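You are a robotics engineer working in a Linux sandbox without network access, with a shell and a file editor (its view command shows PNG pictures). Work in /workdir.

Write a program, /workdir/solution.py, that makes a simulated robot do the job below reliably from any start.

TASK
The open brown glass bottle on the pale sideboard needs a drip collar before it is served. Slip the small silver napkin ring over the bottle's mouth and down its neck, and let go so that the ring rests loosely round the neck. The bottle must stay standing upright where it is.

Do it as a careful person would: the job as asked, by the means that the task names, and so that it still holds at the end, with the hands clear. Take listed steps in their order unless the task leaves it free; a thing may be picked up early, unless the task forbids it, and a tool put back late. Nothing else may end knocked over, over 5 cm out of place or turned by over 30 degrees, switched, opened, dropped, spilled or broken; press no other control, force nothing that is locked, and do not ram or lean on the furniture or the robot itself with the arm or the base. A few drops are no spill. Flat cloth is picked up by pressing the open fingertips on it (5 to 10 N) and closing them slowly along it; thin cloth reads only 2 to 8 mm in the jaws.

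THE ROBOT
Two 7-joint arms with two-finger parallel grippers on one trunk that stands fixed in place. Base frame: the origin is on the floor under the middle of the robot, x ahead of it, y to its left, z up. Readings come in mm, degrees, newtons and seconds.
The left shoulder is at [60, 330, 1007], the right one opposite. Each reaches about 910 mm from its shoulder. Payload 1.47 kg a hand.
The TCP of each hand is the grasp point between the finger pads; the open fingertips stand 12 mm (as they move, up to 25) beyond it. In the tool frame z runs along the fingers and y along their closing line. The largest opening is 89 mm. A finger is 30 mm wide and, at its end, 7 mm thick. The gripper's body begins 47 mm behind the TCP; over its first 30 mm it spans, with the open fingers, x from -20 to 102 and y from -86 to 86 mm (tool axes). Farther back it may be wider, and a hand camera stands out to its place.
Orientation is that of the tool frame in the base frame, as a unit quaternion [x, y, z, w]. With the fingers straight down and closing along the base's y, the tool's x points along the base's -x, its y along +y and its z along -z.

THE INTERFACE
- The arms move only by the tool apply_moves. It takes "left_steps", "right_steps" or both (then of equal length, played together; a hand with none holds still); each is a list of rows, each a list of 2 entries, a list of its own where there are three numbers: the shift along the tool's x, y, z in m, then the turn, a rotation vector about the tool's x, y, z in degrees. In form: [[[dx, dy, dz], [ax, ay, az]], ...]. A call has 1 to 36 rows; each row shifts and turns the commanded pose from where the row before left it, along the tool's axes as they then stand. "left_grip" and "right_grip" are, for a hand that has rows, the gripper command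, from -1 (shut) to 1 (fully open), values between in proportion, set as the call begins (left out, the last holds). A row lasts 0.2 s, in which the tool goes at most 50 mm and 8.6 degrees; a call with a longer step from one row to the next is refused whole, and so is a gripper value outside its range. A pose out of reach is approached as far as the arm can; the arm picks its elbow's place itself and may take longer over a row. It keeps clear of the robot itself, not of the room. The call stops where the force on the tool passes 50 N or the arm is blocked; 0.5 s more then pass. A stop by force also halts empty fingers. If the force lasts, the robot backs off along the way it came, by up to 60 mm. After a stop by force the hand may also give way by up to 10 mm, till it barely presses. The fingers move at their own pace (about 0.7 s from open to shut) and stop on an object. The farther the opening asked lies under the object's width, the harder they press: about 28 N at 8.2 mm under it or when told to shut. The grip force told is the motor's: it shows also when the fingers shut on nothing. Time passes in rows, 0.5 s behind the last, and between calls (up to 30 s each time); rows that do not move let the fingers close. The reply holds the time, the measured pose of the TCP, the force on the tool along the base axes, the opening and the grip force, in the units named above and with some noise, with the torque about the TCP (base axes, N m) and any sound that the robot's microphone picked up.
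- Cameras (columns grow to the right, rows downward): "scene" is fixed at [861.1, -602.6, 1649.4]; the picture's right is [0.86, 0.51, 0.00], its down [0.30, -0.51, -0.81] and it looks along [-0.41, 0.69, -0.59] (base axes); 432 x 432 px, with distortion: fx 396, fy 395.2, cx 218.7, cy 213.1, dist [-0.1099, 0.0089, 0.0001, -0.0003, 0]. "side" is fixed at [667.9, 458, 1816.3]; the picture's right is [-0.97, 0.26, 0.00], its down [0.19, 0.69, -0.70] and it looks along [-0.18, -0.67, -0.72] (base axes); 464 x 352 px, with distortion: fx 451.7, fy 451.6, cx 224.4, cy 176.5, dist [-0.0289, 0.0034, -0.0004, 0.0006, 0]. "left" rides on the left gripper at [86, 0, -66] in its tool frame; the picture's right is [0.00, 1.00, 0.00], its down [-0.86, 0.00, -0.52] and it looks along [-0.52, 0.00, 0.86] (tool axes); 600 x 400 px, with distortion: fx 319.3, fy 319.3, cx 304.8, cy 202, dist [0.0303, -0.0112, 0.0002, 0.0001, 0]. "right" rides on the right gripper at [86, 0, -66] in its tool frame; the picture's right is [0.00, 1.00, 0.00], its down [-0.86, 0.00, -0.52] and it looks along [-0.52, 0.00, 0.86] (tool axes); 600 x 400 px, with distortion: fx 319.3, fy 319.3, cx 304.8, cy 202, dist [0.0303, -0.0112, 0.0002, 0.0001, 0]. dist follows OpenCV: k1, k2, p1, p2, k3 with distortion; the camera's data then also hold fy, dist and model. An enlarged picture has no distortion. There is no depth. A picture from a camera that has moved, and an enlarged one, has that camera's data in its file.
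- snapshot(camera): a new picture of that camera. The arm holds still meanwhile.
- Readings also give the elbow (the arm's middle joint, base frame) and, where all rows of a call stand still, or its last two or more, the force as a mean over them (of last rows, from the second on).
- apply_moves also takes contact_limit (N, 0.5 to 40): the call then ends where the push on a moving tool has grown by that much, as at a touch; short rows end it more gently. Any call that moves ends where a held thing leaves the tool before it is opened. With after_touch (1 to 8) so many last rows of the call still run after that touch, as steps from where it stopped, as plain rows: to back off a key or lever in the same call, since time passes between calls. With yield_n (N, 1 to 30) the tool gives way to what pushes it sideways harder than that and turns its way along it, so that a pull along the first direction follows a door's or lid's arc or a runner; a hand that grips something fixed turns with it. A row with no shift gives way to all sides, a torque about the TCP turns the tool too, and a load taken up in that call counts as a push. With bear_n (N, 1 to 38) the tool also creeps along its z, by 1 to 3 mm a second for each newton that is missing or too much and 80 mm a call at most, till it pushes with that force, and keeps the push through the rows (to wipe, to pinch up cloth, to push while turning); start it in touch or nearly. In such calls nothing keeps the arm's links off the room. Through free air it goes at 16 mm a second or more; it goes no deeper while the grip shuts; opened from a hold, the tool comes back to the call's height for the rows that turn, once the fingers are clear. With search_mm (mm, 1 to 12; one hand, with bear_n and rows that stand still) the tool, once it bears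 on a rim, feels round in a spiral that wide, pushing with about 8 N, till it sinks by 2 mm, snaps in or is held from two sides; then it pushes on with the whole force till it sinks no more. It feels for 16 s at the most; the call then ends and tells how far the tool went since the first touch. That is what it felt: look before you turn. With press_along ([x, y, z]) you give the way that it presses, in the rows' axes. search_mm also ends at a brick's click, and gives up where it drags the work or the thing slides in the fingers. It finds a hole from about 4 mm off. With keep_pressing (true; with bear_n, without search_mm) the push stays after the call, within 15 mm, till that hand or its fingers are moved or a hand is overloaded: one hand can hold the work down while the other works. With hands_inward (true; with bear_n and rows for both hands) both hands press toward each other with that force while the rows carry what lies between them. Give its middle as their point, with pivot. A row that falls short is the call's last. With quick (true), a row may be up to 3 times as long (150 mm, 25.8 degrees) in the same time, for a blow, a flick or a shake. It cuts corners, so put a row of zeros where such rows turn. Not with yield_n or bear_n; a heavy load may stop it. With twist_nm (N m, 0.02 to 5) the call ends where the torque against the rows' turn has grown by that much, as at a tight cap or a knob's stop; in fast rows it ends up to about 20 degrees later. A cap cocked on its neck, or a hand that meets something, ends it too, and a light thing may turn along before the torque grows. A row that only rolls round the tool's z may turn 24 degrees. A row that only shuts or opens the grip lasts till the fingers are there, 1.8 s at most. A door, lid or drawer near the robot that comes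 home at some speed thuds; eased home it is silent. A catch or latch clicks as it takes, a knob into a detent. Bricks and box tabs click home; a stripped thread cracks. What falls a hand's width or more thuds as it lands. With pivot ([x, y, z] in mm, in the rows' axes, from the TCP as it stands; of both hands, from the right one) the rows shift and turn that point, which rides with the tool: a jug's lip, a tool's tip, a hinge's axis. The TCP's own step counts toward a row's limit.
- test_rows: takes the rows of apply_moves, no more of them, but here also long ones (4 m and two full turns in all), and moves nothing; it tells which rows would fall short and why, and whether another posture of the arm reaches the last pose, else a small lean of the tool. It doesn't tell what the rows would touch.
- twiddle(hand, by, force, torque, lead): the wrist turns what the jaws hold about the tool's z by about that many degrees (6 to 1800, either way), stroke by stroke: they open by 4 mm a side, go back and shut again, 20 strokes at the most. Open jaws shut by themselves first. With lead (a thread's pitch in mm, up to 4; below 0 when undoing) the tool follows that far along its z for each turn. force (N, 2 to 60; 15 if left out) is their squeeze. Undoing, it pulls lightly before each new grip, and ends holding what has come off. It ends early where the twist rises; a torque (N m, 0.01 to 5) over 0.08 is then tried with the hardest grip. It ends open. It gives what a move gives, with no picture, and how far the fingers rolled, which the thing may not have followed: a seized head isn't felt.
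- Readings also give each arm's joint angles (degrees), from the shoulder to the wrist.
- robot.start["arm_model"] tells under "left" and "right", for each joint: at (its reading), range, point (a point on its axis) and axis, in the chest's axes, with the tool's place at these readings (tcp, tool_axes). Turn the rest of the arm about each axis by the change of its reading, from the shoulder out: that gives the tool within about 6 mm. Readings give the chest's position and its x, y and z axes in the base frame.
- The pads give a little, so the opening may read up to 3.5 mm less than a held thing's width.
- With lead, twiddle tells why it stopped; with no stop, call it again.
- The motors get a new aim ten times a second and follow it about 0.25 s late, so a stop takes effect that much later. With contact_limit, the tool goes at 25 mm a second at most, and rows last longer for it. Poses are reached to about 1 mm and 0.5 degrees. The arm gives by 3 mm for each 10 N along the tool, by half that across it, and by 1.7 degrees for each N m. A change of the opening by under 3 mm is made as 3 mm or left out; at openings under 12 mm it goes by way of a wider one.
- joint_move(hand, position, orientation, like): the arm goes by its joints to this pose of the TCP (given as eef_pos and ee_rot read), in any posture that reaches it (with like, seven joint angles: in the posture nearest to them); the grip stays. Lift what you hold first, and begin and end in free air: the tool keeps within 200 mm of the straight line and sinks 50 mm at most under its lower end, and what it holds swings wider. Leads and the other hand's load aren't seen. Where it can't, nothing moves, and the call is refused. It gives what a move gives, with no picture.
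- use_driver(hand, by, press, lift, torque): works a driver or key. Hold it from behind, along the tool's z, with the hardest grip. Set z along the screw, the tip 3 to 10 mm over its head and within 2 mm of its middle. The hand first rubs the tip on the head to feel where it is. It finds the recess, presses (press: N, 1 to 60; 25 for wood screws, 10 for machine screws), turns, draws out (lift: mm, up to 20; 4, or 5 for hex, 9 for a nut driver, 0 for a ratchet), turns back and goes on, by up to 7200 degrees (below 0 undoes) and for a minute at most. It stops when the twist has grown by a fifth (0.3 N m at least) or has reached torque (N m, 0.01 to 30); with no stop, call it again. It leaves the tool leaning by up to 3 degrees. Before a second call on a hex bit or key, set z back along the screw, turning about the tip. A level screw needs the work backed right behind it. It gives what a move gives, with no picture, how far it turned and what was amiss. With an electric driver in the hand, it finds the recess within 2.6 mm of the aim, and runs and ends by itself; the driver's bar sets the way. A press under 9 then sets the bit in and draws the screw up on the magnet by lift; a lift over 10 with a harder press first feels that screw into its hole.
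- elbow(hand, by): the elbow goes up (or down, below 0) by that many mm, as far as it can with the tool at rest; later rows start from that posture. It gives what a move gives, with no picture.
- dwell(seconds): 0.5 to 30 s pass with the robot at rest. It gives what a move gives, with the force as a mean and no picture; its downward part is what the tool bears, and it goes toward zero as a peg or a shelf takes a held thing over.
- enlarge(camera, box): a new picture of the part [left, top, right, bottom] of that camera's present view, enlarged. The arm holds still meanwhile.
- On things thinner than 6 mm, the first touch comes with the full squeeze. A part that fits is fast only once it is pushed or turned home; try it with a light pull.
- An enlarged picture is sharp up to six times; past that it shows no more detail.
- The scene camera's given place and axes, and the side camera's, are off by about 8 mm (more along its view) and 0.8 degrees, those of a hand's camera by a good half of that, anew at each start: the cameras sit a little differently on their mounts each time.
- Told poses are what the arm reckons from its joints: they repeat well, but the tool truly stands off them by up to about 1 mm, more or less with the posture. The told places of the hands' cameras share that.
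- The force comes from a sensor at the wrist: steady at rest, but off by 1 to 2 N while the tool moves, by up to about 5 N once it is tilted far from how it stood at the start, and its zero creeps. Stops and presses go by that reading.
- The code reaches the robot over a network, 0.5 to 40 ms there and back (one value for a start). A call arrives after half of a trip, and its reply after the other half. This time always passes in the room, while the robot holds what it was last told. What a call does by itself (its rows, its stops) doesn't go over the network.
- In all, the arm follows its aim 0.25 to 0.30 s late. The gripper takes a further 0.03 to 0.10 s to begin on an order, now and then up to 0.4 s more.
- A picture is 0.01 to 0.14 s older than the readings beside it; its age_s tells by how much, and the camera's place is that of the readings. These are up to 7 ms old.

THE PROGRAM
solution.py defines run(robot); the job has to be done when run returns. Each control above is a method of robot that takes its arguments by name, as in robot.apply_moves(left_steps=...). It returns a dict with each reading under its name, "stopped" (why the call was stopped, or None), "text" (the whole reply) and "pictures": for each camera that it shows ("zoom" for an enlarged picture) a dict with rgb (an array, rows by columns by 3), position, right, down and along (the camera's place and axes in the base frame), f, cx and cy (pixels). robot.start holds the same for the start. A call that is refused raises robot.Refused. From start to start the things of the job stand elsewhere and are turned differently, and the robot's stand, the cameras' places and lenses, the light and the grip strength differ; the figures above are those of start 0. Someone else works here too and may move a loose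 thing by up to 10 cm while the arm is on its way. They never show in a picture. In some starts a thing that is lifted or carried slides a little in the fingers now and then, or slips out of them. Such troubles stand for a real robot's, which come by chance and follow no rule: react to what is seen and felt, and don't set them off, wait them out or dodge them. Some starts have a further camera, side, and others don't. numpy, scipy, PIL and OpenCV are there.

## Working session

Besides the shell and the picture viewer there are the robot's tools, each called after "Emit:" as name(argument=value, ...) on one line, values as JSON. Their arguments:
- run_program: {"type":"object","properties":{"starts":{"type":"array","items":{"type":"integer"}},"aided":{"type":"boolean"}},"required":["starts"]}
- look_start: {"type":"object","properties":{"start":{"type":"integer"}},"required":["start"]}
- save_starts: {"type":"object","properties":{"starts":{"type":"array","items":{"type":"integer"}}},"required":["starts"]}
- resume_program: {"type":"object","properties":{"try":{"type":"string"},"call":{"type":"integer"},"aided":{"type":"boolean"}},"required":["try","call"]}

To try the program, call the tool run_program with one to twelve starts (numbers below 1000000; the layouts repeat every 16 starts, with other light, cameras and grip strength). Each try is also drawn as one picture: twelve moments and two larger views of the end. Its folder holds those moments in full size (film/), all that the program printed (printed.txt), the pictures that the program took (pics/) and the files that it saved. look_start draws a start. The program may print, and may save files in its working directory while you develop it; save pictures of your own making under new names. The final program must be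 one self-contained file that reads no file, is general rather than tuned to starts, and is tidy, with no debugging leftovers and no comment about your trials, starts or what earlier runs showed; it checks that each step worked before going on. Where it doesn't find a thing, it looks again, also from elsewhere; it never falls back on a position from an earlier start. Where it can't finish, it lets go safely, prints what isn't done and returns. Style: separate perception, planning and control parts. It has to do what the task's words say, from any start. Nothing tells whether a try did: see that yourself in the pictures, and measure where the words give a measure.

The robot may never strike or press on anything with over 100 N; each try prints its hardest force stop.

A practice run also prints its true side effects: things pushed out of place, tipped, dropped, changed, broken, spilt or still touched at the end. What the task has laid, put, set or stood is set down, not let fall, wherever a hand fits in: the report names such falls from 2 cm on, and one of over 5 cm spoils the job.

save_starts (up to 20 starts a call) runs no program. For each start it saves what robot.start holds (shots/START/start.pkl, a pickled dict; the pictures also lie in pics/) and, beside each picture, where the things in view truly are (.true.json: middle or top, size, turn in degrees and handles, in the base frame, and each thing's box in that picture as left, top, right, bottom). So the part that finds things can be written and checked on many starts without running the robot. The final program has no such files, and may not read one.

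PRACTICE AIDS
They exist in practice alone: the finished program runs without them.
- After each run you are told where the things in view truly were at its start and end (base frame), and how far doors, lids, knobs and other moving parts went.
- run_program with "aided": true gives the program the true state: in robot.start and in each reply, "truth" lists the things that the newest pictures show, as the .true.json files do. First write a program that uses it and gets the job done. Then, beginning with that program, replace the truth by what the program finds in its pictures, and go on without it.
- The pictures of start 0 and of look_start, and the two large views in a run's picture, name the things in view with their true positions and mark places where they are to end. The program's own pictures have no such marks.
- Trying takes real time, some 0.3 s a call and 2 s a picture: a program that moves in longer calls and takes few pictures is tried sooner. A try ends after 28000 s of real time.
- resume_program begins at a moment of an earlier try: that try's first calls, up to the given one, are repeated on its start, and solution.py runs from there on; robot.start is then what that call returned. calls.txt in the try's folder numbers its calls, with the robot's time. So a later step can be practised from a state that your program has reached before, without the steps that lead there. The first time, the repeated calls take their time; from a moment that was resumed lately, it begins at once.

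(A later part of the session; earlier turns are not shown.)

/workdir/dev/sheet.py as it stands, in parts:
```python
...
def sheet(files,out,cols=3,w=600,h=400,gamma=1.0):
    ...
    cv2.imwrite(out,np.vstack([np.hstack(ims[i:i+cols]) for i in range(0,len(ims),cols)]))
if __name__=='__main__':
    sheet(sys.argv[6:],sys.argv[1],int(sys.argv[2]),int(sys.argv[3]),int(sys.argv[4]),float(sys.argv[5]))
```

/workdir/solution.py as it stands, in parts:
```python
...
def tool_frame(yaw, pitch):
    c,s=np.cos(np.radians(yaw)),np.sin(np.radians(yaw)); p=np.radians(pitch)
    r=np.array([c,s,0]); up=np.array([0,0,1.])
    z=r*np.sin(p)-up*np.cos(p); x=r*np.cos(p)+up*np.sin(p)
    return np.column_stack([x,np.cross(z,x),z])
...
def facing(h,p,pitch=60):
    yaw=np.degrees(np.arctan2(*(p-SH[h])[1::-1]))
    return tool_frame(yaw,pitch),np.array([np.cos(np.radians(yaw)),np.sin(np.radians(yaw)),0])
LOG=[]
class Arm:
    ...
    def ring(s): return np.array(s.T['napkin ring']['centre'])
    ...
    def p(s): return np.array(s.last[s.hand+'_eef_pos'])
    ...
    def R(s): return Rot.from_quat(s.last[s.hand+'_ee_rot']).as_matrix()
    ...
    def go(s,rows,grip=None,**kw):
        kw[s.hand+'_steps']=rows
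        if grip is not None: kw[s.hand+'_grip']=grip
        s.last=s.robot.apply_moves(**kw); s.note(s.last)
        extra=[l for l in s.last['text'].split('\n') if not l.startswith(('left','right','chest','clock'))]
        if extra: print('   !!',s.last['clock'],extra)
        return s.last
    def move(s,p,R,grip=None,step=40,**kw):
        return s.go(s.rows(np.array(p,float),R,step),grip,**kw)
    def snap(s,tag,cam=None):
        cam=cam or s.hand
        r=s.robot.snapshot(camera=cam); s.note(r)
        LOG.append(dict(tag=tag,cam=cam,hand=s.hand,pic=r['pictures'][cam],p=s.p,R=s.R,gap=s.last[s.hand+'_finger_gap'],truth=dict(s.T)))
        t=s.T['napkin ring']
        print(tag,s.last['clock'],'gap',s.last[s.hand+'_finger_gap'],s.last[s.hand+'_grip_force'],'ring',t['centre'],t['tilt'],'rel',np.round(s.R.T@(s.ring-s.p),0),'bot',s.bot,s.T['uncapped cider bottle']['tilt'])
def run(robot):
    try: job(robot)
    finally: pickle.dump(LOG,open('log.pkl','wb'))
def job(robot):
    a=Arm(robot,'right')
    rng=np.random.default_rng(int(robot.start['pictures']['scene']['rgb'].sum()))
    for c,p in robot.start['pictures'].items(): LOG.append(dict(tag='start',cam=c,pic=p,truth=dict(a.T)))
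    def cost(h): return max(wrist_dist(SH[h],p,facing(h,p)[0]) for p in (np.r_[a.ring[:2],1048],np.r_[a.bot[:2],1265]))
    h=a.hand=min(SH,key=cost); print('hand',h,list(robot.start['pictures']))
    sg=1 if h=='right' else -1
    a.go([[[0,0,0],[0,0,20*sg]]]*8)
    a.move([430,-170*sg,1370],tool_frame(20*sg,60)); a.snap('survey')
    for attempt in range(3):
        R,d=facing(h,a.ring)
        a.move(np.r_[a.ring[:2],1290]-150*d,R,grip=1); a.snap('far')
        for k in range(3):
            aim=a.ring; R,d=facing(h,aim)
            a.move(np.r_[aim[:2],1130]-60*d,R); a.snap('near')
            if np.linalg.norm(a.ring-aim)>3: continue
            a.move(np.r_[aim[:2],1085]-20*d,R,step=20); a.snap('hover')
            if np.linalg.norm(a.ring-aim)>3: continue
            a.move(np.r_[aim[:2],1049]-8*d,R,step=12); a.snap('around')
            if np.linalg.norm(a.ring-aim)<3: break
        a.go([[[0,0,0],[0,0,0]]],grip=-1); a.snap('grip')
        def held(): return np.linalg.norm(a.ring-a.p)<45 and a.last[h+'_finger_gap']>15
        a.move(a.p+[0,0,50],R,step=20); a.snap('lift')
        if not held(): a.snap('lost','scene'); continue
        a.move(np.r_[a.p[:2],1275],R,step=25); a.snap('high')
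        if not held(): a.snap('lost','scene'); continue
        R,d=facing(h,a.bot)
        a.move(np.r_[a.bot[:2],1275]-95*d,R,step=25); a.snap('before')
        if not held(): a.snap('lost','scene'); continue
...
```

View /tmp/s.png

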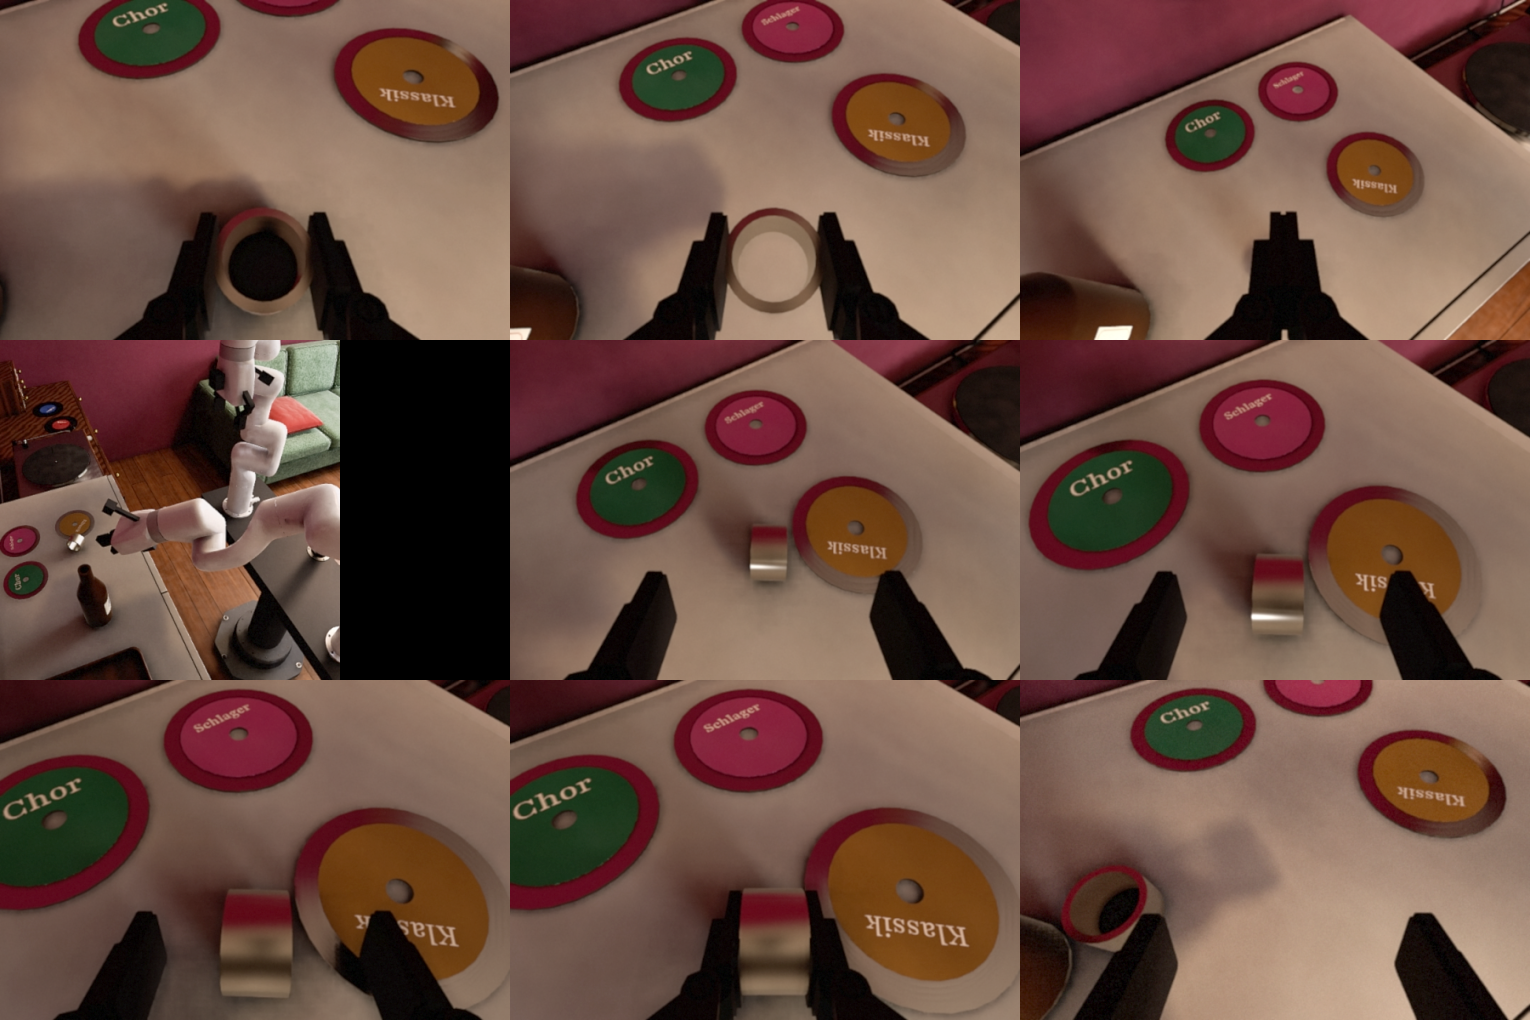

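```bash
cd /workdir; cp solution.py dev/aided1.py; python3 - <<'EOF'
s=open('dev/aided1.py').read()
head=s[:s.index('def run(robot):')]
head=head.replace("if extra: print('   !!',s.last['clock'],extra)","if extra: say('   !!',s.last['clock'],[e[:90] for e in extra])").replace("        print(tag,","        say(tag,")
head=head.replace("LOG=[]","LOG=[]\nOUT=[]\ndef say(*a): OUT.append(' '.join(str(x) for x in a))")
head+='''
def state(a,tag):
    t=a.T['napkin ring']
    say(tag,a.last['clock'],'gap',a.last[a.hand+'_finger_gap'],a.last[a.hand+'_grip_force'],'ring',t['centre'],t['tilt'],t['yaw'],'rel',np.round(a.R.T@(a.ring-a.p),0))
def run(robot):
    try: job(robot)
    finally:
        pickle.dump(LOG,open('log.pkl','wb')); open('out.txt','w').write('\\n'.join(OUT))
'''
open('dev/head.py','w').write(head)
open('solution.py','w').write(head+'''
def job(robot):
    a=Arm(robot,'right'); h='right'
    a.go([[[0,0,0],[0,0,20]]]*8)
    for attempt in range(10):
        aim=a.ring; R,d=facing(h,aim)
        if aim[2]<1000 or np.linalg.norm((aim-a.bot)[:2])<90: return
        a.move(np.r_[aim[:2],1130]-60*d,R,grip=1)
        aim=a.ring; R,d=facing(h,aim)
        a.move(np.r_[aim[:2],1130]-60*d,R,grip=1)
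        a.move(np.r_[aim[:2],1047]-0*d,R,step=15)
        a.go([[[0,0,0],[0,0,0]]],grip=-1); state(a,'grip')
        p0=a.p
        for k in range(8):
            a.move(a.p+[0,0,25],R,step=25); state(a,'  lift')
            if a.last[h+'_finger_gap']<15: break
        else:
            a.move(a.p-[0,0,a.ring[2]-aim[2]-3],R,step=25); state(a,'  down')
        a.go([[[0,0,0],[0,0,0]]]*6,grip=1); state(a,'  open')
        a.move(a.p+[0,0,60],R,step=25)
''')
EOF
```

```text
(no output)
```

Emit:
run_program(starts=[8], aided=true)

```text
start 8: the program ran to its end; ended at 65 s after 46 calls; force stops 0; side effects: napkin ring tipped; picture: runs/004_start8/film.png
truly, at the start (base frame, mm): napkin ring middle [660.0, -60.0, 1033.0], turned -90.0 degrees; uncapped cider bottle middle [720.0, 80.0, 1115.0], turned -90.0 degrees
truly, at the end (base frame, mm): napkin ring middle [675.0, 28.0, 1040.0], turned 130.0 degrees; uncapped cider bottle middle [720.0, 80.0, 1115.0], turned -90.0 degrees; music disc middle [870.0, -90.0, 1021.0], turned -90.0 degrees; music disc middle [710.0, -230.0, 1021.0], turned 47.0 degrees; white sideboard candle drawer middle [687.0, -165.0, 934.0], slid to 0.0 (shut 0.0, open 296.0); music disc middle [870.0, -230.0, 1021.0], turned -90.0 degrees; bud vase middle [770.0, 350.0, 1096.0], turned -90.0 degrees; serving tray middle [770.0, 350.0, 1032.0], turned -90.0 degrees; white sideboard napkin drawer middle [687.0, 325.0, 934.0], slid to 0.0 (shut 0.0, open 296.0); book middle [693.0, -23.0, 723.0], turned -90.0 degrees; book middle [693.0, -63.0, 718.0], turned -91.0 degrees; book middle [693.0, 18.0, 715.0], turned -90.0 degrees; book middle [693.0, -105.0, 724.0], turned -89.0 degrees; book middle [693.0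, 57.0, 716.0], turned -90.0 degrees; book middle [694.0, 100.0, 722.0], turned -90.0 degrees
truly, parts that move: white sideboard candle drawer slides from 0 (shut) to 296 (open) mm: 0 at the start, 0 to 0 on the way, 0 at the end; white sideboard napkin drawer slides from 0 (shut) to 296 (open) mm: 0 at the start, 0 to 0 on the way, 0 at the end
```

```bash
cd /workdir; cat $(ls -d runs/*_start8 | tail -1)/out.txt | cut -c1-120 | head -70
```

```text
grip 9.4 gap 0.0 22.0 ring [686.0, -6.0, 1033.0] 0 -84.0 rel [ 11. -38.  46.]
  lift 10.3 gap 0.0 21.9 ring [686.0, -6.0, 1033.0] 0 -84.0 rel [-10. -38.  59.]
  open 12.7 gap 88.8 0.0 ring [686.0, -6.0, 1033.0] 0 -84.0 rel [-10. -38.  59.]
grip 20.4 gap 40.3 27.8 ring [686.0, -7.0, 1033.0] 0 -85.0 rel [-12.   0.   7.]
  lift 21.3 gap 40.3 27.6 ring [686.0, -6.0, 1058.0] 0 -85.0 rel [-12.  -0.   8.]
  lift 22.3 gap 40.3 27.0 ring [686.0, -6.0, 1083.0] 0 -85.0 rel [-12.  -0.   8.]
  lift 23.2 gap 40.3 28.0 ring [686.0, -6.0, 1108.0] 0 -85.0 rel [-12.  -0.   7.]
  lift 24.2 gap 40.3 27.6 ring [685.0, -7.0, 1132.0] 3 -85.0 rel [-14.   0.   6.]
  lift 25.1 gap 40.3 27.5 ring [684.0, -7.0, 1157.0] 3 -85.0 rel [-14.   0.   6.]
  lift 26.1 gap 40.3 27.5 ring [684.0, -7.0, 1183.0] 3 -85.0 rel [-14.  -0.   6.]
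  lift 27.1 gap 40.3 27.6 ring [685.0, -8.0, 1207.0] 3 -85.0 rel [-14.   1.   6.]
  lift 28.0 gap 40.3 27.3 ring [684.0, -7.0, 1232.0] 3 -85.0 rel [-14.   0.   6.]
  down 30.4 gap 40.3 27.9 ring [683.0, -7.0, 1036.0] 3 -85.0 rel [-13.   0.   6.]
  open 32.5 gap 88.8 0.0 ring [684.0, -7.0, 1033.0] 0 -87.0 rel [-16.   0.   8.]
grip 39.8 gap 40.3 27.9 ring [684.0, -7.0, 1033.0] 0 -86.0 rel [-12.  -1.   7.]
  lift 40.8 gap 40.3 27.7 ring [684.0, -7.0, 1058.0] 0 -86.0 rel [-12.  -1.   7.]
  lift 41.7 gap 40.3 27.6 ring [682.0, -8.0, 1083.0] 3 -86.0 rel [-13.  -0.   5.]
  lift 42.7 gap 40.3 26.7 ring [682.0, -9.0, 1107.0] 3 -86.0 rel [-13.   0.   5.]
  lift 43.6 gap 40.3 27.8 ring [683.0, -9.0, 1133.0] 3 -85.0 rel [-13.   0.   5.]
  lift 44.6 gap 40.3 27.6 ring [683.0, -9.0, 1158.0] 3 -85.0 rel [-13.   1.   6.]
  lift 45.6 gap 40.3 27.5 ring [682.0, -8.0, 1183.0] 3 -85.0 rel [-13.  -0.   6.]
  lift 46.5 gap 40.3 27.6 ring [682.0, -8.0, 1208.0] 3 -85.0 rel [-13.  -0.   5.]
  lift 47.5 gap 40.3 27.8 ring [682.0, -8.0, 1233.0] 3 -85.0 rel [-13.  -0.   5.]
  down 49.8 gap 40.3 27.3 ring [681.0, -9.0, 1035.0] 6 -85.0 rel [-14.   0.   4.]
  open 52.0 gap 88.4 0.0 ring [680.0, -9.0, 1033.0] 0 -85.0 rel [-17.  -0.   5.]
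grip 59.4 gap 40.3 28.1 ring [679.0, -9.0, 1033.0] 0 -85.0 rel [-12.   0.   6.]
  lift 60.5 gap 40.3 28.1 ring [680.0, -9.0, 1059.0] 0 -84.0 rel [-11.  -0.   6.]
   !! 61.6 ['stopped in row 2 (right hand): the held thing left the tool; the commanded pose is now the']
  lift 61.6 gap 3.1 2.7 ring [678.0, 25.0, 1042.0] 88 137.0 rel [-40. -30.  39.]
  open 64.0 gap 88.8 0.0 ring [675.0, 28.0, 1040.0] 90 130.0 rel [-42. -34.  39.]
```

```bash
cd /workdir; cat dev/head.py > solution.py; cat >> solution.py <<'EOF'
def hv(deg): return np.array([np.cos(np.radians(deg)),np.sin(np.radians(deg)),0])
def lay(a,spot,axis_deg):
    h=a.hand
    aim=a.ring; R,d=facing(h,aim)
    if a.T['napkin ring']['tilt']%180<20 or a.T['napkin ring']['tilt']>160:
        a.move(np.r_[aim[:2],1120],R,grip=1)
        a.move(np.r_[aim[:2],1047]-3*d,R,step=25)
        a.go([[[0,0,0],[0,0,0]]],grip=-1)
        a.move(a.p+[0,0,60],R)
        off=a.R.T@(a.ring-a.p)
        R=tool_frame(10,-12)
        a.move(np.r_[spot,1110],R)
        a.move(np.r_[spot,1048]-R@off,R,step=20)
        a.go([[[0,0,0],[0,0,0]]]*3,grip=1)
        a.move(a.p+[0,0,70],R)
    state(a,'laid')
    ax=a.T['napkin ring']['yaw']+90
    ax=(ax-10+90)%180-90+10
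    R=tool_frame(ax,0); aim=a.ring
    a.move(np.r_[aim[:2],1110],R,grip=1); a.move(np.r_[aim[:2],1050],R,step=25)
    a.go([[[0,0,0],[0,0,0]]],grip=-1); z=a.p[2]
    a.move(a.p+[0,0,10],R); R=tool_frame(axis_deg,0); a.move(np.r_[spot,z+10],R); a.move(np.r_[spot,z+.5],R)
    a.go([[[0,0,0],[0,0,0]]]*3,grip=1); a.move(a.p+[0,0,80],R); state(a,'turned')
def job(robot):
    a=Arm(robot,'right'); h='right'
    a.go([[[0,0,0],[0,0,20]]]*8)
    spot=np.array([560,-230.])
    for rise in (0,14):
      for rel in (0,30,60,90,-45,-80):
        R,d=facing(h,np.r_[spot,0]); yaw=np.degrees(np.arctan2(d[1],d[0]))
        lay(a,spot,yaw+rel)
        if a.ring[2]<1036: say('not lying'); continue
        a.move(np.r_[spot,1290]-150*d,R,grip=1); a.snap('lyingfar')
        a.move(np.r_[spot,1130]-60*d,R,grip=1); a.snap('lyingnear')
        ax=a.T['napkin ring']['yaw']+90; ax=(ax-yaw-rel+90)%180-90+yaw+rel; u=hv(ax)
        corner=R@np.array([-15,0,24.5])
        c=np.r_[a.ring[:2],1020+31]
        a.move(c-38*u-corner+[0,0,30],R,grip=-1); a.move(c-38*u-corner,R,step=15); a.move(c-28*u-corner,R,step=15)
        r=a.move(c+14*u-corner+[0,0,rise],R,step=5,contact_limit=5)
        state(a,f'== rise {rise} rel {rel} F {r[h+"_wrist_force"]}')
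        a.move(a.p+[0,0,50],R); a.go([[[0,0,0],[0,0,0]]]*3); state(a,'   after')
EOF
```

```text
(no output)
```

Emit:
run_program(starts=[7], aided=true)

```text
start 7: the program ran to its end; ended at 324 s after 225 calls; force stops 0; side effects: none; picture: runs/005_start7/film.png
truly, at the start (base frame, mm): napkin ring middle [560.0, -210.0, 1033.0], turned -90.0 degrees; uncapped cider bottle middle [620.0, -70.0, 1115.0], turned -90.0 degrees; bud vase middle [670.0, 200.0, 1096.0], turned -90.0 degrees; serving tray middle [670.0, 200.0, 1032.0], turned -90.0 degrees; white sideboard napkin drawer middle [587.0, 175.0, 934.0], slid to 0.0 (shut 0.0, open 296.0)
truly, at the end (base frame, mm): napkin ring middle [574.0, -264.0, 1033.0], turned 0.0 degrees; uncapped cider bottle middle [620.0, -70.0, 1115.0], turned -90.0 degrees; music disc middle [610.0, -380.0, 1021.0], turned 47.0 degrees; white sideboard candle drawer middle [587.0, -315.0, 934.0], slid to 0.0 (shut 0.0, open 296.0); music disc middle [770.0, -240.0, 1021.0], turned -90.0 degrees; music disc middle [770.0, -380.0, 1021.0], turned -90.0 degrees; bud vase middle [670.0, 200.0, 1096.0], turned -90.0 degrees; book middle [593.0, -255.0, 724.0], turned -89.0 degrees; serving tray middle [670.0, 200.0, 1032.0], turned -90.0 degrees; white sideboard napkin drawer middle [587.0, 175.0, 934.0], slid to 0.0 (shut 0.0, open 296.0); book middle [593.0, -213.0, 718.0], turned -91.0 degrees; book middle [593.0, -173.0, 723.0], turned -90.0 degrees; book middle [593.0, -295.0, 716.0], turned -90.0 degrees; book middle [593.0, -132.0, 715.0], turned -90.0 degrees; book middle [593.0, -335.0, 708.0], turned -89.0 degrees
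truly, parts that move: white sideboard napkin drawer slides from 0 (shut) to 296 (open) mm: 0 at the start, 0 to 0 on the way, 0 at the end; white sideboard candle drawer slides from 0 (shut) to 296 (open) mm: 0 at the start, 0 to 0 on the way, 0 at the end
```

```bash
cd /workdir; cat $(ls -d runs/*_start7 | tail -1)/out.txt | grep -v -E "^lying|^laid" | sed -e 's/gap.*ring/ring/' -e 's/rel \[.*//' | cut -c1-130 | head -70
```

```text
turned 26.1 ring [560.0, -231.0, 1040.0] 90 -79.0 
== rise 0 rel 0 F [-0.3, -0.5, -0.5] 36.6 ring [592.0, -224.0, 1040.0] 90 -79.0 
   after 38.9 ring [592.0, -224.0, 1040.0] 90 -79.0 
turned 50.6 ring [561.0, -230.0, 1040.0] 90 -49.0 
== rise 0 rel 30 F [-0.2, -0.2, -0.4] 60.8 ring [587.0, -208.0, 1040.0] 90 -54.0 
   after 63.1 ring [587.0, -208.0, 1040.0] 90 -54.0 
turned 75.3 ring [561.0, -230.0, 1040.0] 90 -19.0 
== rise 0 rel 60 F [-0.2, -0.3, 0.1] 86.3 ring [571.0, -198.0, 1040.0] 90 -16.0 
   after 88.6 ring [571.0, -198.0, 1040.0] 90 -16.0 
turned 101.2 ring [560.0, -230.0, 1040.0] 90 11.0 
== rise 0 rel 90 F [-0.5, -0.4, -0.6] 112.7 ring [554.0, -197.0, 1040.0] 90 13.0 
   after 115.0 ring [554.0, -197.0, 1040.0] 90 13.0 
turned 128.2 ring [560.0, -231.0, 1040.0] 90 56.0 
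== rise 0 rel -45 F [-0.4, -0.8, -0.1] 138.5 ring [589.0, -251.0, 1040.0] 90 57.0 
   after 140.9 ring [589.0, -251.0, 1040.0] 90 57.0 
turned 153.3 ring [561.0, -230.0, 1040.0] 90 21.0 
== rise 0 rel -80 F [-0.1, -0.1, 0.0] 164.5 ring [570.0, -262.0, 1040.0] 90 13.0 
   after 166.8 ring [570.0, -263.0, 1040.0] 90 13.0 
turned 181.1 ring [560.0, -231.0, 1040.0] 90 101.0 
== rise 14 rel 0 F [0.0, 0.0, 0.4] 191.8 ring [574.0, -228.0, 1040.0] 90 101.0 
   after 194.1 ring [574.0, -228.0, 1040.0] 90 101.0 
turned 205.9 ring [560.0, -232.0, 1040.0] 90 131.0 
== rise 14 rel 30 F [-0.2, -0.6, -0.1] 216.7 ring [572.0, -222.0, 1040.0] 90 128.0 
   after 219.0 ring [572.0, -222.0, 1040.0] 90 128.0 
turned 231.3 ring [560.0, -230.0, 1040.0] 90 161.0 
== rise 14 rel 60 F [0.2, -0.4, -0.4] 242.1 ring [567.0, -213.0, 1040.0] 90 156.0 
   after 244.4 ring [567.0, -213.0, 1040.0] 90 156.0 
turned 256.6 ring [561.0, -231.0, 1040.0] 90 -168.0 
== rise 14 rel 90 F [-0.2, -0.3, 0.1] 268.1 ring [557.0, -207.0, 1044.0] 67 179.0 
   after 270.4 ring [559.0, -217.0, 1040.0] 90 -172.0 
turned 285.6 ring [561.0, -232.0, 1040.0] 90 56.0 
== rise 14 rel -45 F [-0.2, -0.6, 0.1] 296.0 ring [575.0, -240.0, 1040.0] 90 60.0 
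   after 298.4 ring [575.0, -240.0, 1040.0] 90 60.0 
turned 310.4 ring [560.0, -231.0, 1040.0] 90 21.0 
== rise 14 rel -80 F [0.3, -0.1, -0.1] 321.6 ring [568.0, -251.0, 1044.0] 57 10.0 
   after 324.0 ring [574.0, -264.0, 1033.0] 0 0.0 
```

```bash
cd /workdir; cat > dev/core0.py <<'EOF'
import numpy as np, cv2
from scipy.spatial.transform import Rotation
UP=np.array([0,0,1.])
def unit(v): return v/np.linalg.norm(v,axis=-1,keepdims=True)
class View:
    def __init__(self,pic,shift=np.zeros(3),rot=np.zeros(3)):
        self.eye=np.array(pic['position'],float)+shift
        self.axes=Rotation.from_rotvec(rot).as_matrix()@Rotation.from_matrix([pic['right'],pic['down'],pic['along']]).as_matrix()
        self.focal=np.array([pic['f'],pic.get('fy',pic['f'])]); self.centre=np.array([pic['cx'],pic['cy']])
        self.dist=np.array(pic.get('dist',np.zeros(5)),float)
        self.rgb=pic['rgb']
    def project(self,P):
        c=(P-self.eye)@self.axes.T
        xy=c[...,:2]/np.maximum(c[...,2:],1.0)
        k1,k2,p1,p2,_=self.dist
        r2=np.minimum((xy**2).sum(-1,keepdims=True),1.6)
        x,y=xy[...,:1],xy[...,1:]
        t=np.concatenate([2*p1*x*y+p2*(r2+2*x*x),p1*(r2+2*y*y)+2*p2*x*y],-1)
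        return (xy*(1+k1*r2+k2*r2*r2)+t)*self.focal+self.centre
def basis(axis):
    a=unit(np.cross(axis,[1,0,0.] if abs(axis[0])<0.9 else [0,1,0.]))
    return np.array([a,np.cross(axis,a),axis])
class Lathe:
    def __init__(self,profile,bore,through):
        self.profile=np.array(profile,float); self.bore=bore; self.through=through
    def inside(self,L,m=0.3):
        r=np.hypot(L[...,0],L[...,1]); h=L[...,2]; R,H=self.profile.T
        return (h>H[0]+m)&(h<H[-1]-m)&(r<np.interp(h,H,R)-m)&(r>self.bore+m if self.through else True)
    def outline(self,c,axis,eye,spacing):
        B=basis(axis); e=B@(eye-c); R,H=self.profile.T
        loop=np.vstack([[self.bore,H[0]],self.profile,[self.bore,H[-1]]])
        step=np.roll(loop,-1,0)-loop; nrm=unit(step[:,::-1]*[1,-1])
        P=[];T=[];ids=[]
        for i,(r,h) in enumerate(loop):
            if i==0 and not self.through: continue
            a=np.linspace(0,2*np.pi,int(2*np.pi*r/spacing)+1,endpoint=False)
            out=np.c_[np.cos(a),np.sin(a),0*a]; p=out*r+UP*h
            f=[((out*n[0]+UP*n[1])*(e-p)).sum(1)>0 for n in (nrm[i-1],nrm[i])]
            sharp=nrm[i-1]@nrm[i]<0.5
            keep=(f[0]|f[1]) if sharp else (f[0]^f[1])
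            P.append(p[keep]);T.append(np.cross(UP,out)[keep]);ids+= [i]*keep.sum()
        for i in range(1,len(loop)-2):
            (r,h),(dr,dh),n=loop[i],step[i],nrm[i]
            cosine=(n[0]*r+n[1]*(h-e[2]))/(n[0]*np.hypot(e[0],e[1])+1e-9)
            if abs(cosine)>=1: continue
            k=int(np.hypot(dr,dh)/spacing)+1; s=(np.arange(k)[:,None]+.5)/k
            for sg in (1,-1):
                a=np.arctan2(e[1],e[0])+sg*np.arccos(cosine); out=np.array([np.cos(a),np.sin(a),0])
                P.append(out*(r+s*dr)+UP*(h+s*dh)); T.append(np.tile(unit(out*dr+UP*dh),(k,1)));ids+=[100+i]*k
        P=np.vstack(P);T=np.vstack(T)
        ray=unit(e-P); t=np.linspace(1,np.hypot(H[-1]-H[0],2*R.max()),40)
        vis=~self.inside(P[:,None]+ray[:,None]*t[:,None]).any(1)
        return P[vis]@B+c,T[vis]@B,np.array(ids)[vis]
def draw(v,P,col=(0,255,0),img=None,s=3,gamma=0.6):
    if img is None: img=cv2.resize((255*(v.rgb[:,:,::-1]/255.)**gamma).astype(np.uint8),None,fx=s,fy=s,interpolation=cv2.INTER_CUBIC)
    for u in v.project(P): cv2.circle(img,tuple(np.round((u+.5)*s-.5).astype(int).tolist()),1,col,-1)
    return img
EOF
cat > dev/t1.py <<'EOF'
import sys,pickle; sys.path.insert(0,'dev')
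from core0 import *; from sheet import sheet
RING=Lathe([(22,-13),(22,13)],18,True)
BOT=Lathe([(32,0),(32,105),(14,152),(13,190)],8,False)
ims=[]
for st,tag in ((2,'far'),(7,'survey'),(4,'before'),(4,'done'),(6,'over'),(6,'near')):
    L=pickle.load(open(f'runs/003_start{st}/log.pkl','rb')); l=[x for x in L if x['tag']==tag][-1]
    v=View(l['pic']); r=np.array(l['truth']['napkin ring']['centre']); b=np.array(l['truth']['uncapped cider bottle']['centre'])-[0,0,95]
    P=BOT.outline(b,UP,v.eye,6)[0]
    im=draw(v,P); im=draw(v,RING.outline(r,UP,v.eye,6)[0],(0,255,255),im)
    c=v.project(b+[0,0,120] if tag not in('near',) else r)*3; x0=int(np.clip(c[0]-250,0,1300)); y0=int(np.clip(c[1]-280,0,640))
    ims.append(im[y0:y0+560,x0:x0+500])
sheet(ims,'/tmp/s.png',3,500,560)
EOF
python3 dev/t1.py
```

```text
(no output)
```

View /tmp/s.png

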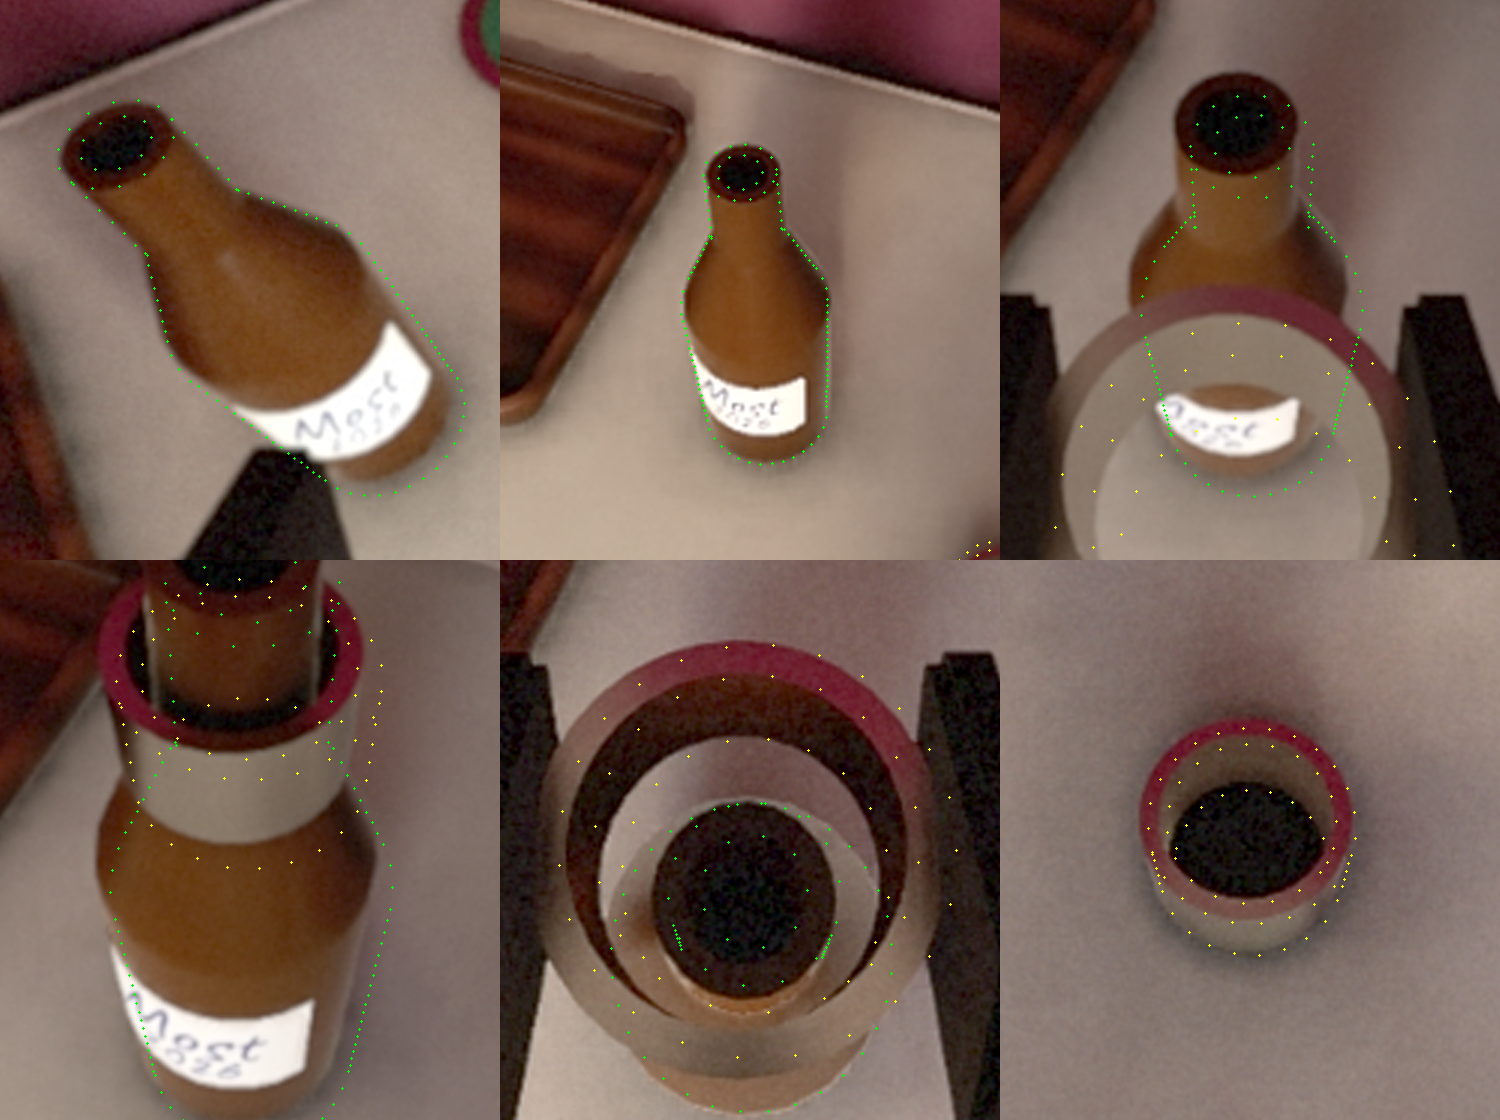

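```bash
cd /workdir; cat > dev/t2.py <<'EOF'
import sys,pickle; sys.path.insert(0,'dev')
from core0 import *; from sheet import sheet
from scipy.optimize import least_squares
from scipy.spatial import cKDTree
def grads(v):
    t=cv2.GaussianBlur(np.sqrt(v.rgb.astype(np.float32)+8),(0,0),0.8)
    v.gx=cv2.Sobel(t,-1,1,0)/8; v.gy=cv2.Sobel(t,-1,0,1)/8
    v.noise=float(np.median(np.sqrt((v.gx**2+v.gy**2).sum(2)))); return v
def edges(v,P,T,sig):
    u=v.project(P); t=unit(v.project(P+0.1*T)-u); n=t[:,::-1]*[1,-1]
    k=np.arange(-2.5*sig-1,2.5*sig+1.01,0.5); g=(u[:,None]+k[None,:,None]*n[:,None]).astype(np.float32)
    gx,gy=[cv2.remap(a,g[...,0],g[...,1],cv2.INTER_CUBIC) for a in (v.gx,v.gy)]
    ac=np.linalg.norm(gx*n[:,None,:1]+gy*n[:,None,1:],axis=2); al=np.linalg.norm(gx*t[:,None,:1]+gy*t[:,None,1:],axis=2)
    st=ac**2/(ac**2+4*al**2+(4*v.noise)**2); pk=(ac[:,1:-1]>=ac[:,:-2])&(ac[:,1:-1]>ac[:,2:])
    m=st[:,1:-1]*pk*np.exp(-k[1:-1]**2/2/sig**2); j=m.argmax(1)+1; i=np.arange(len(P))
    a,b,c=ac[i,j-1],ac[i,j],ac[i,j+1]; off=k[j]+0.25*np.clip((a-c)/(a-2*b+c-1e-9),-1,1)
    ok=(u>4).all(1)&(u<[595,395]).all(1)
    return u+off[:,None]*n,n,m.max(1)*ok
def finger(g,p):
    tip,x,th,inner=p; P=[];T=[]
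    for s in (1,-1):
        y=g/2+inner
        for a,b in (((x,y+th,tip-14),(x,y+th,tip-2)),((x,y+1.5,tip),(x,y+th-1.5,tip)),((x-3,y,tip),(-x+3,y,tip)),((-x,y,tip-3),(-x,y,tip-14))):
            a=np.array(a)*[1,s,1];b=np.array(b)*[1,s,1]; q=np.linspace(a,b,10); P.append(q);T.append(np.tile(unit(b-a),(10,1)))
    return np.vstack(P),np.vstack(T)
if __name__=='__main__':
  runs=[1,2,3,4,6,7,9,10,11,12]
  data=[]
  for st in runs:
    L=pickle.load(open(f'runs/003_start{st}/log.pkl','rb'))
    data.append([l for l in L if l['tag'] in ('survey','far','near','hover','around','done')])
  def mk(l,c): return View(l['pic'],l['R']@c[:3],np.radians(c[3:]))
  G={id(l):grads(View(l['pic'])) for d in data for l in d}
  def shapes(s): return Lathe([(22,-13),(22,13)],s[0],True),Lathe([(s[7],0),(s[7],s[1]),(s[2],s[3]),(s[4],s[6])],s[5],False)
  s=np.array([18,105,14,152,13,9,190,32.]); cams=np.zeros((len(runs),6))
  def model(l,v,s,sp):
    R,B=shapes(s); out=[]
    r=np.array(l['truth']['napkin ring']['centre']); b=np.array(l['truth']['uncapped cider bottle']['centre'])-[0,0,95]
    if l['tag']!='done': out.append(R.outline(r,UP,v.eye,sp))
    if l['tag'] in('survey','far','near'): out.append(B.outline(b,UP,v.eye,sp))
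    if l['tag']=='done':
        o=B.outline(b,UP,v.eye,sp); k=(o[0][:,2]>1205)|(o[0][:,2]<1140); out.append([a[k] for a in o])
    return np.vstack([o[0] for o in out]),np.vstack([o[1] for o in out])
  for it,sig in enumerate((5,4,3,2,1.5,1.2,1,1)):
    obs={}
    for i,d in enumerate(data):
        for rep in range(2):
            E=[]
            for l in d:
                v=mk(l,cams[i]); g=G[id(l)]; v.gx,v.gy,v.noise=g.gx,g.gy,g.noise
                P,T=model(l,v,s,3); e,n,w=edges(v,P,T,sig); E.append((l,P,e,n,w))
            f=lambda c: np.concatenate([((mk(l,c).project(P)-e)*n).sum(1)*w for l,P,e,n,w in E]+[c[:3]/5,c[3:]/.5])
            cams[i]=least_squares(f,cams[i],loss='cauchy',f_scale=sig/2).x
        obs[i]=E
    if it>=3:
        def f(s):
            r=[]
            for i in obs:
                for l,P,e,n,w in obs[i]:
                    v=mk(l,cams[i]); Q,T=model(l,v,s,1.0); k=w>0.4; j=cKDTree(Q).query(P[k])[1]
                    u=v.project(Q[j]); t=unit(v.project(Q[j]+.1*T[j])-u); nn=t[:,::-1]*[1,-1]; nn*=np.sign((nn*n[k]).sum(1))[:,None]
                    r.append(((u-e[k])*nn).sum(1))
            return np.concatenate(r)
        r0=f(s); J=np.array([(f(s+0.2*np.eye(8)[k])-r0)/0.2 for k in range(8)]).T; W=1/(1+(r0/.5)**2)*(np.abs(J).max(1)<4)
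        s=s-np.linalg.solve(J.T@(J*W[:,None])+np.eye(8),J.T@(W*r0)); print(np.round(s,2),np.median(np.abs(r0)))
  print(np.round(cams,2)); pickle.dump((runs,cams,s),open('dev/cams.pkl','wb'))
  ims=[]
  for i in (0,3):
    l=[x for x in data[i] if x['tag']=='hover'][0]; v=mk(l,cams[i]); P,T=finger(l['gap'],(12,15,7,0))
    im=draw(v,P@l['R'].T+l['p']); im=draw(v,model(l,v,s,3)[0],(0,255,255),im); ims.append(im[700:1200,100:1700])
  cv2.imwrite('/tmp/s.png',np.vstack(ims))
EOF
time python3 dev/t2.py
```

```text
[ 17.94 105.36  14.02 153.36  13.07   8.87 189.91  31.93] 0.5810383611538248
[ 17.9  105.65  13.98 154.29  13.1    8.79 189.84  31.89] 0.4540059570862134
[ 17.88 105.86  13.94 154.84  13.12   8.74 189.79  31.88] 0.38257451453057645
[ 17.86 106.05  13.92 155.12  13.13   8.72 189.76  31.88] 0.3321081219705021
[ 17.85 106.22  13.91 155.23  13.14   8.71 189.74  31.88] 0.3281058522165019
[[-7.87 -1.56  6.69 -0.2   0.02 -0.1 ]
 [ 5.52  3.67 -8.12  0.23 -0.45  0.09]
 [-1.12 -2.55  4.5   0.31  0.12  0.09]
 [ 1.63 -2.18  1.62  1.24 -1.05  0.2 ]
 [-2.95  1.42  5.87  0.81 -0.03 -0.16]
 [-3.54  2.75  1.37 -0.45  0.59  0.59]
 [ 0.35  1.32  2.53  0.15  0.73  0.2 ]
 [-4.42 -0.23  2.96  0.17 -0.1   0.06]
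 [-6.67  0.8   1.9  -1.15 -0.78 -0.46]
 [ 3.89 -4.05 -4.23 -0.3  -0.16 -0.37]]
real	0m13.497s
user	0m13.195s
sys	0m0.459s
```

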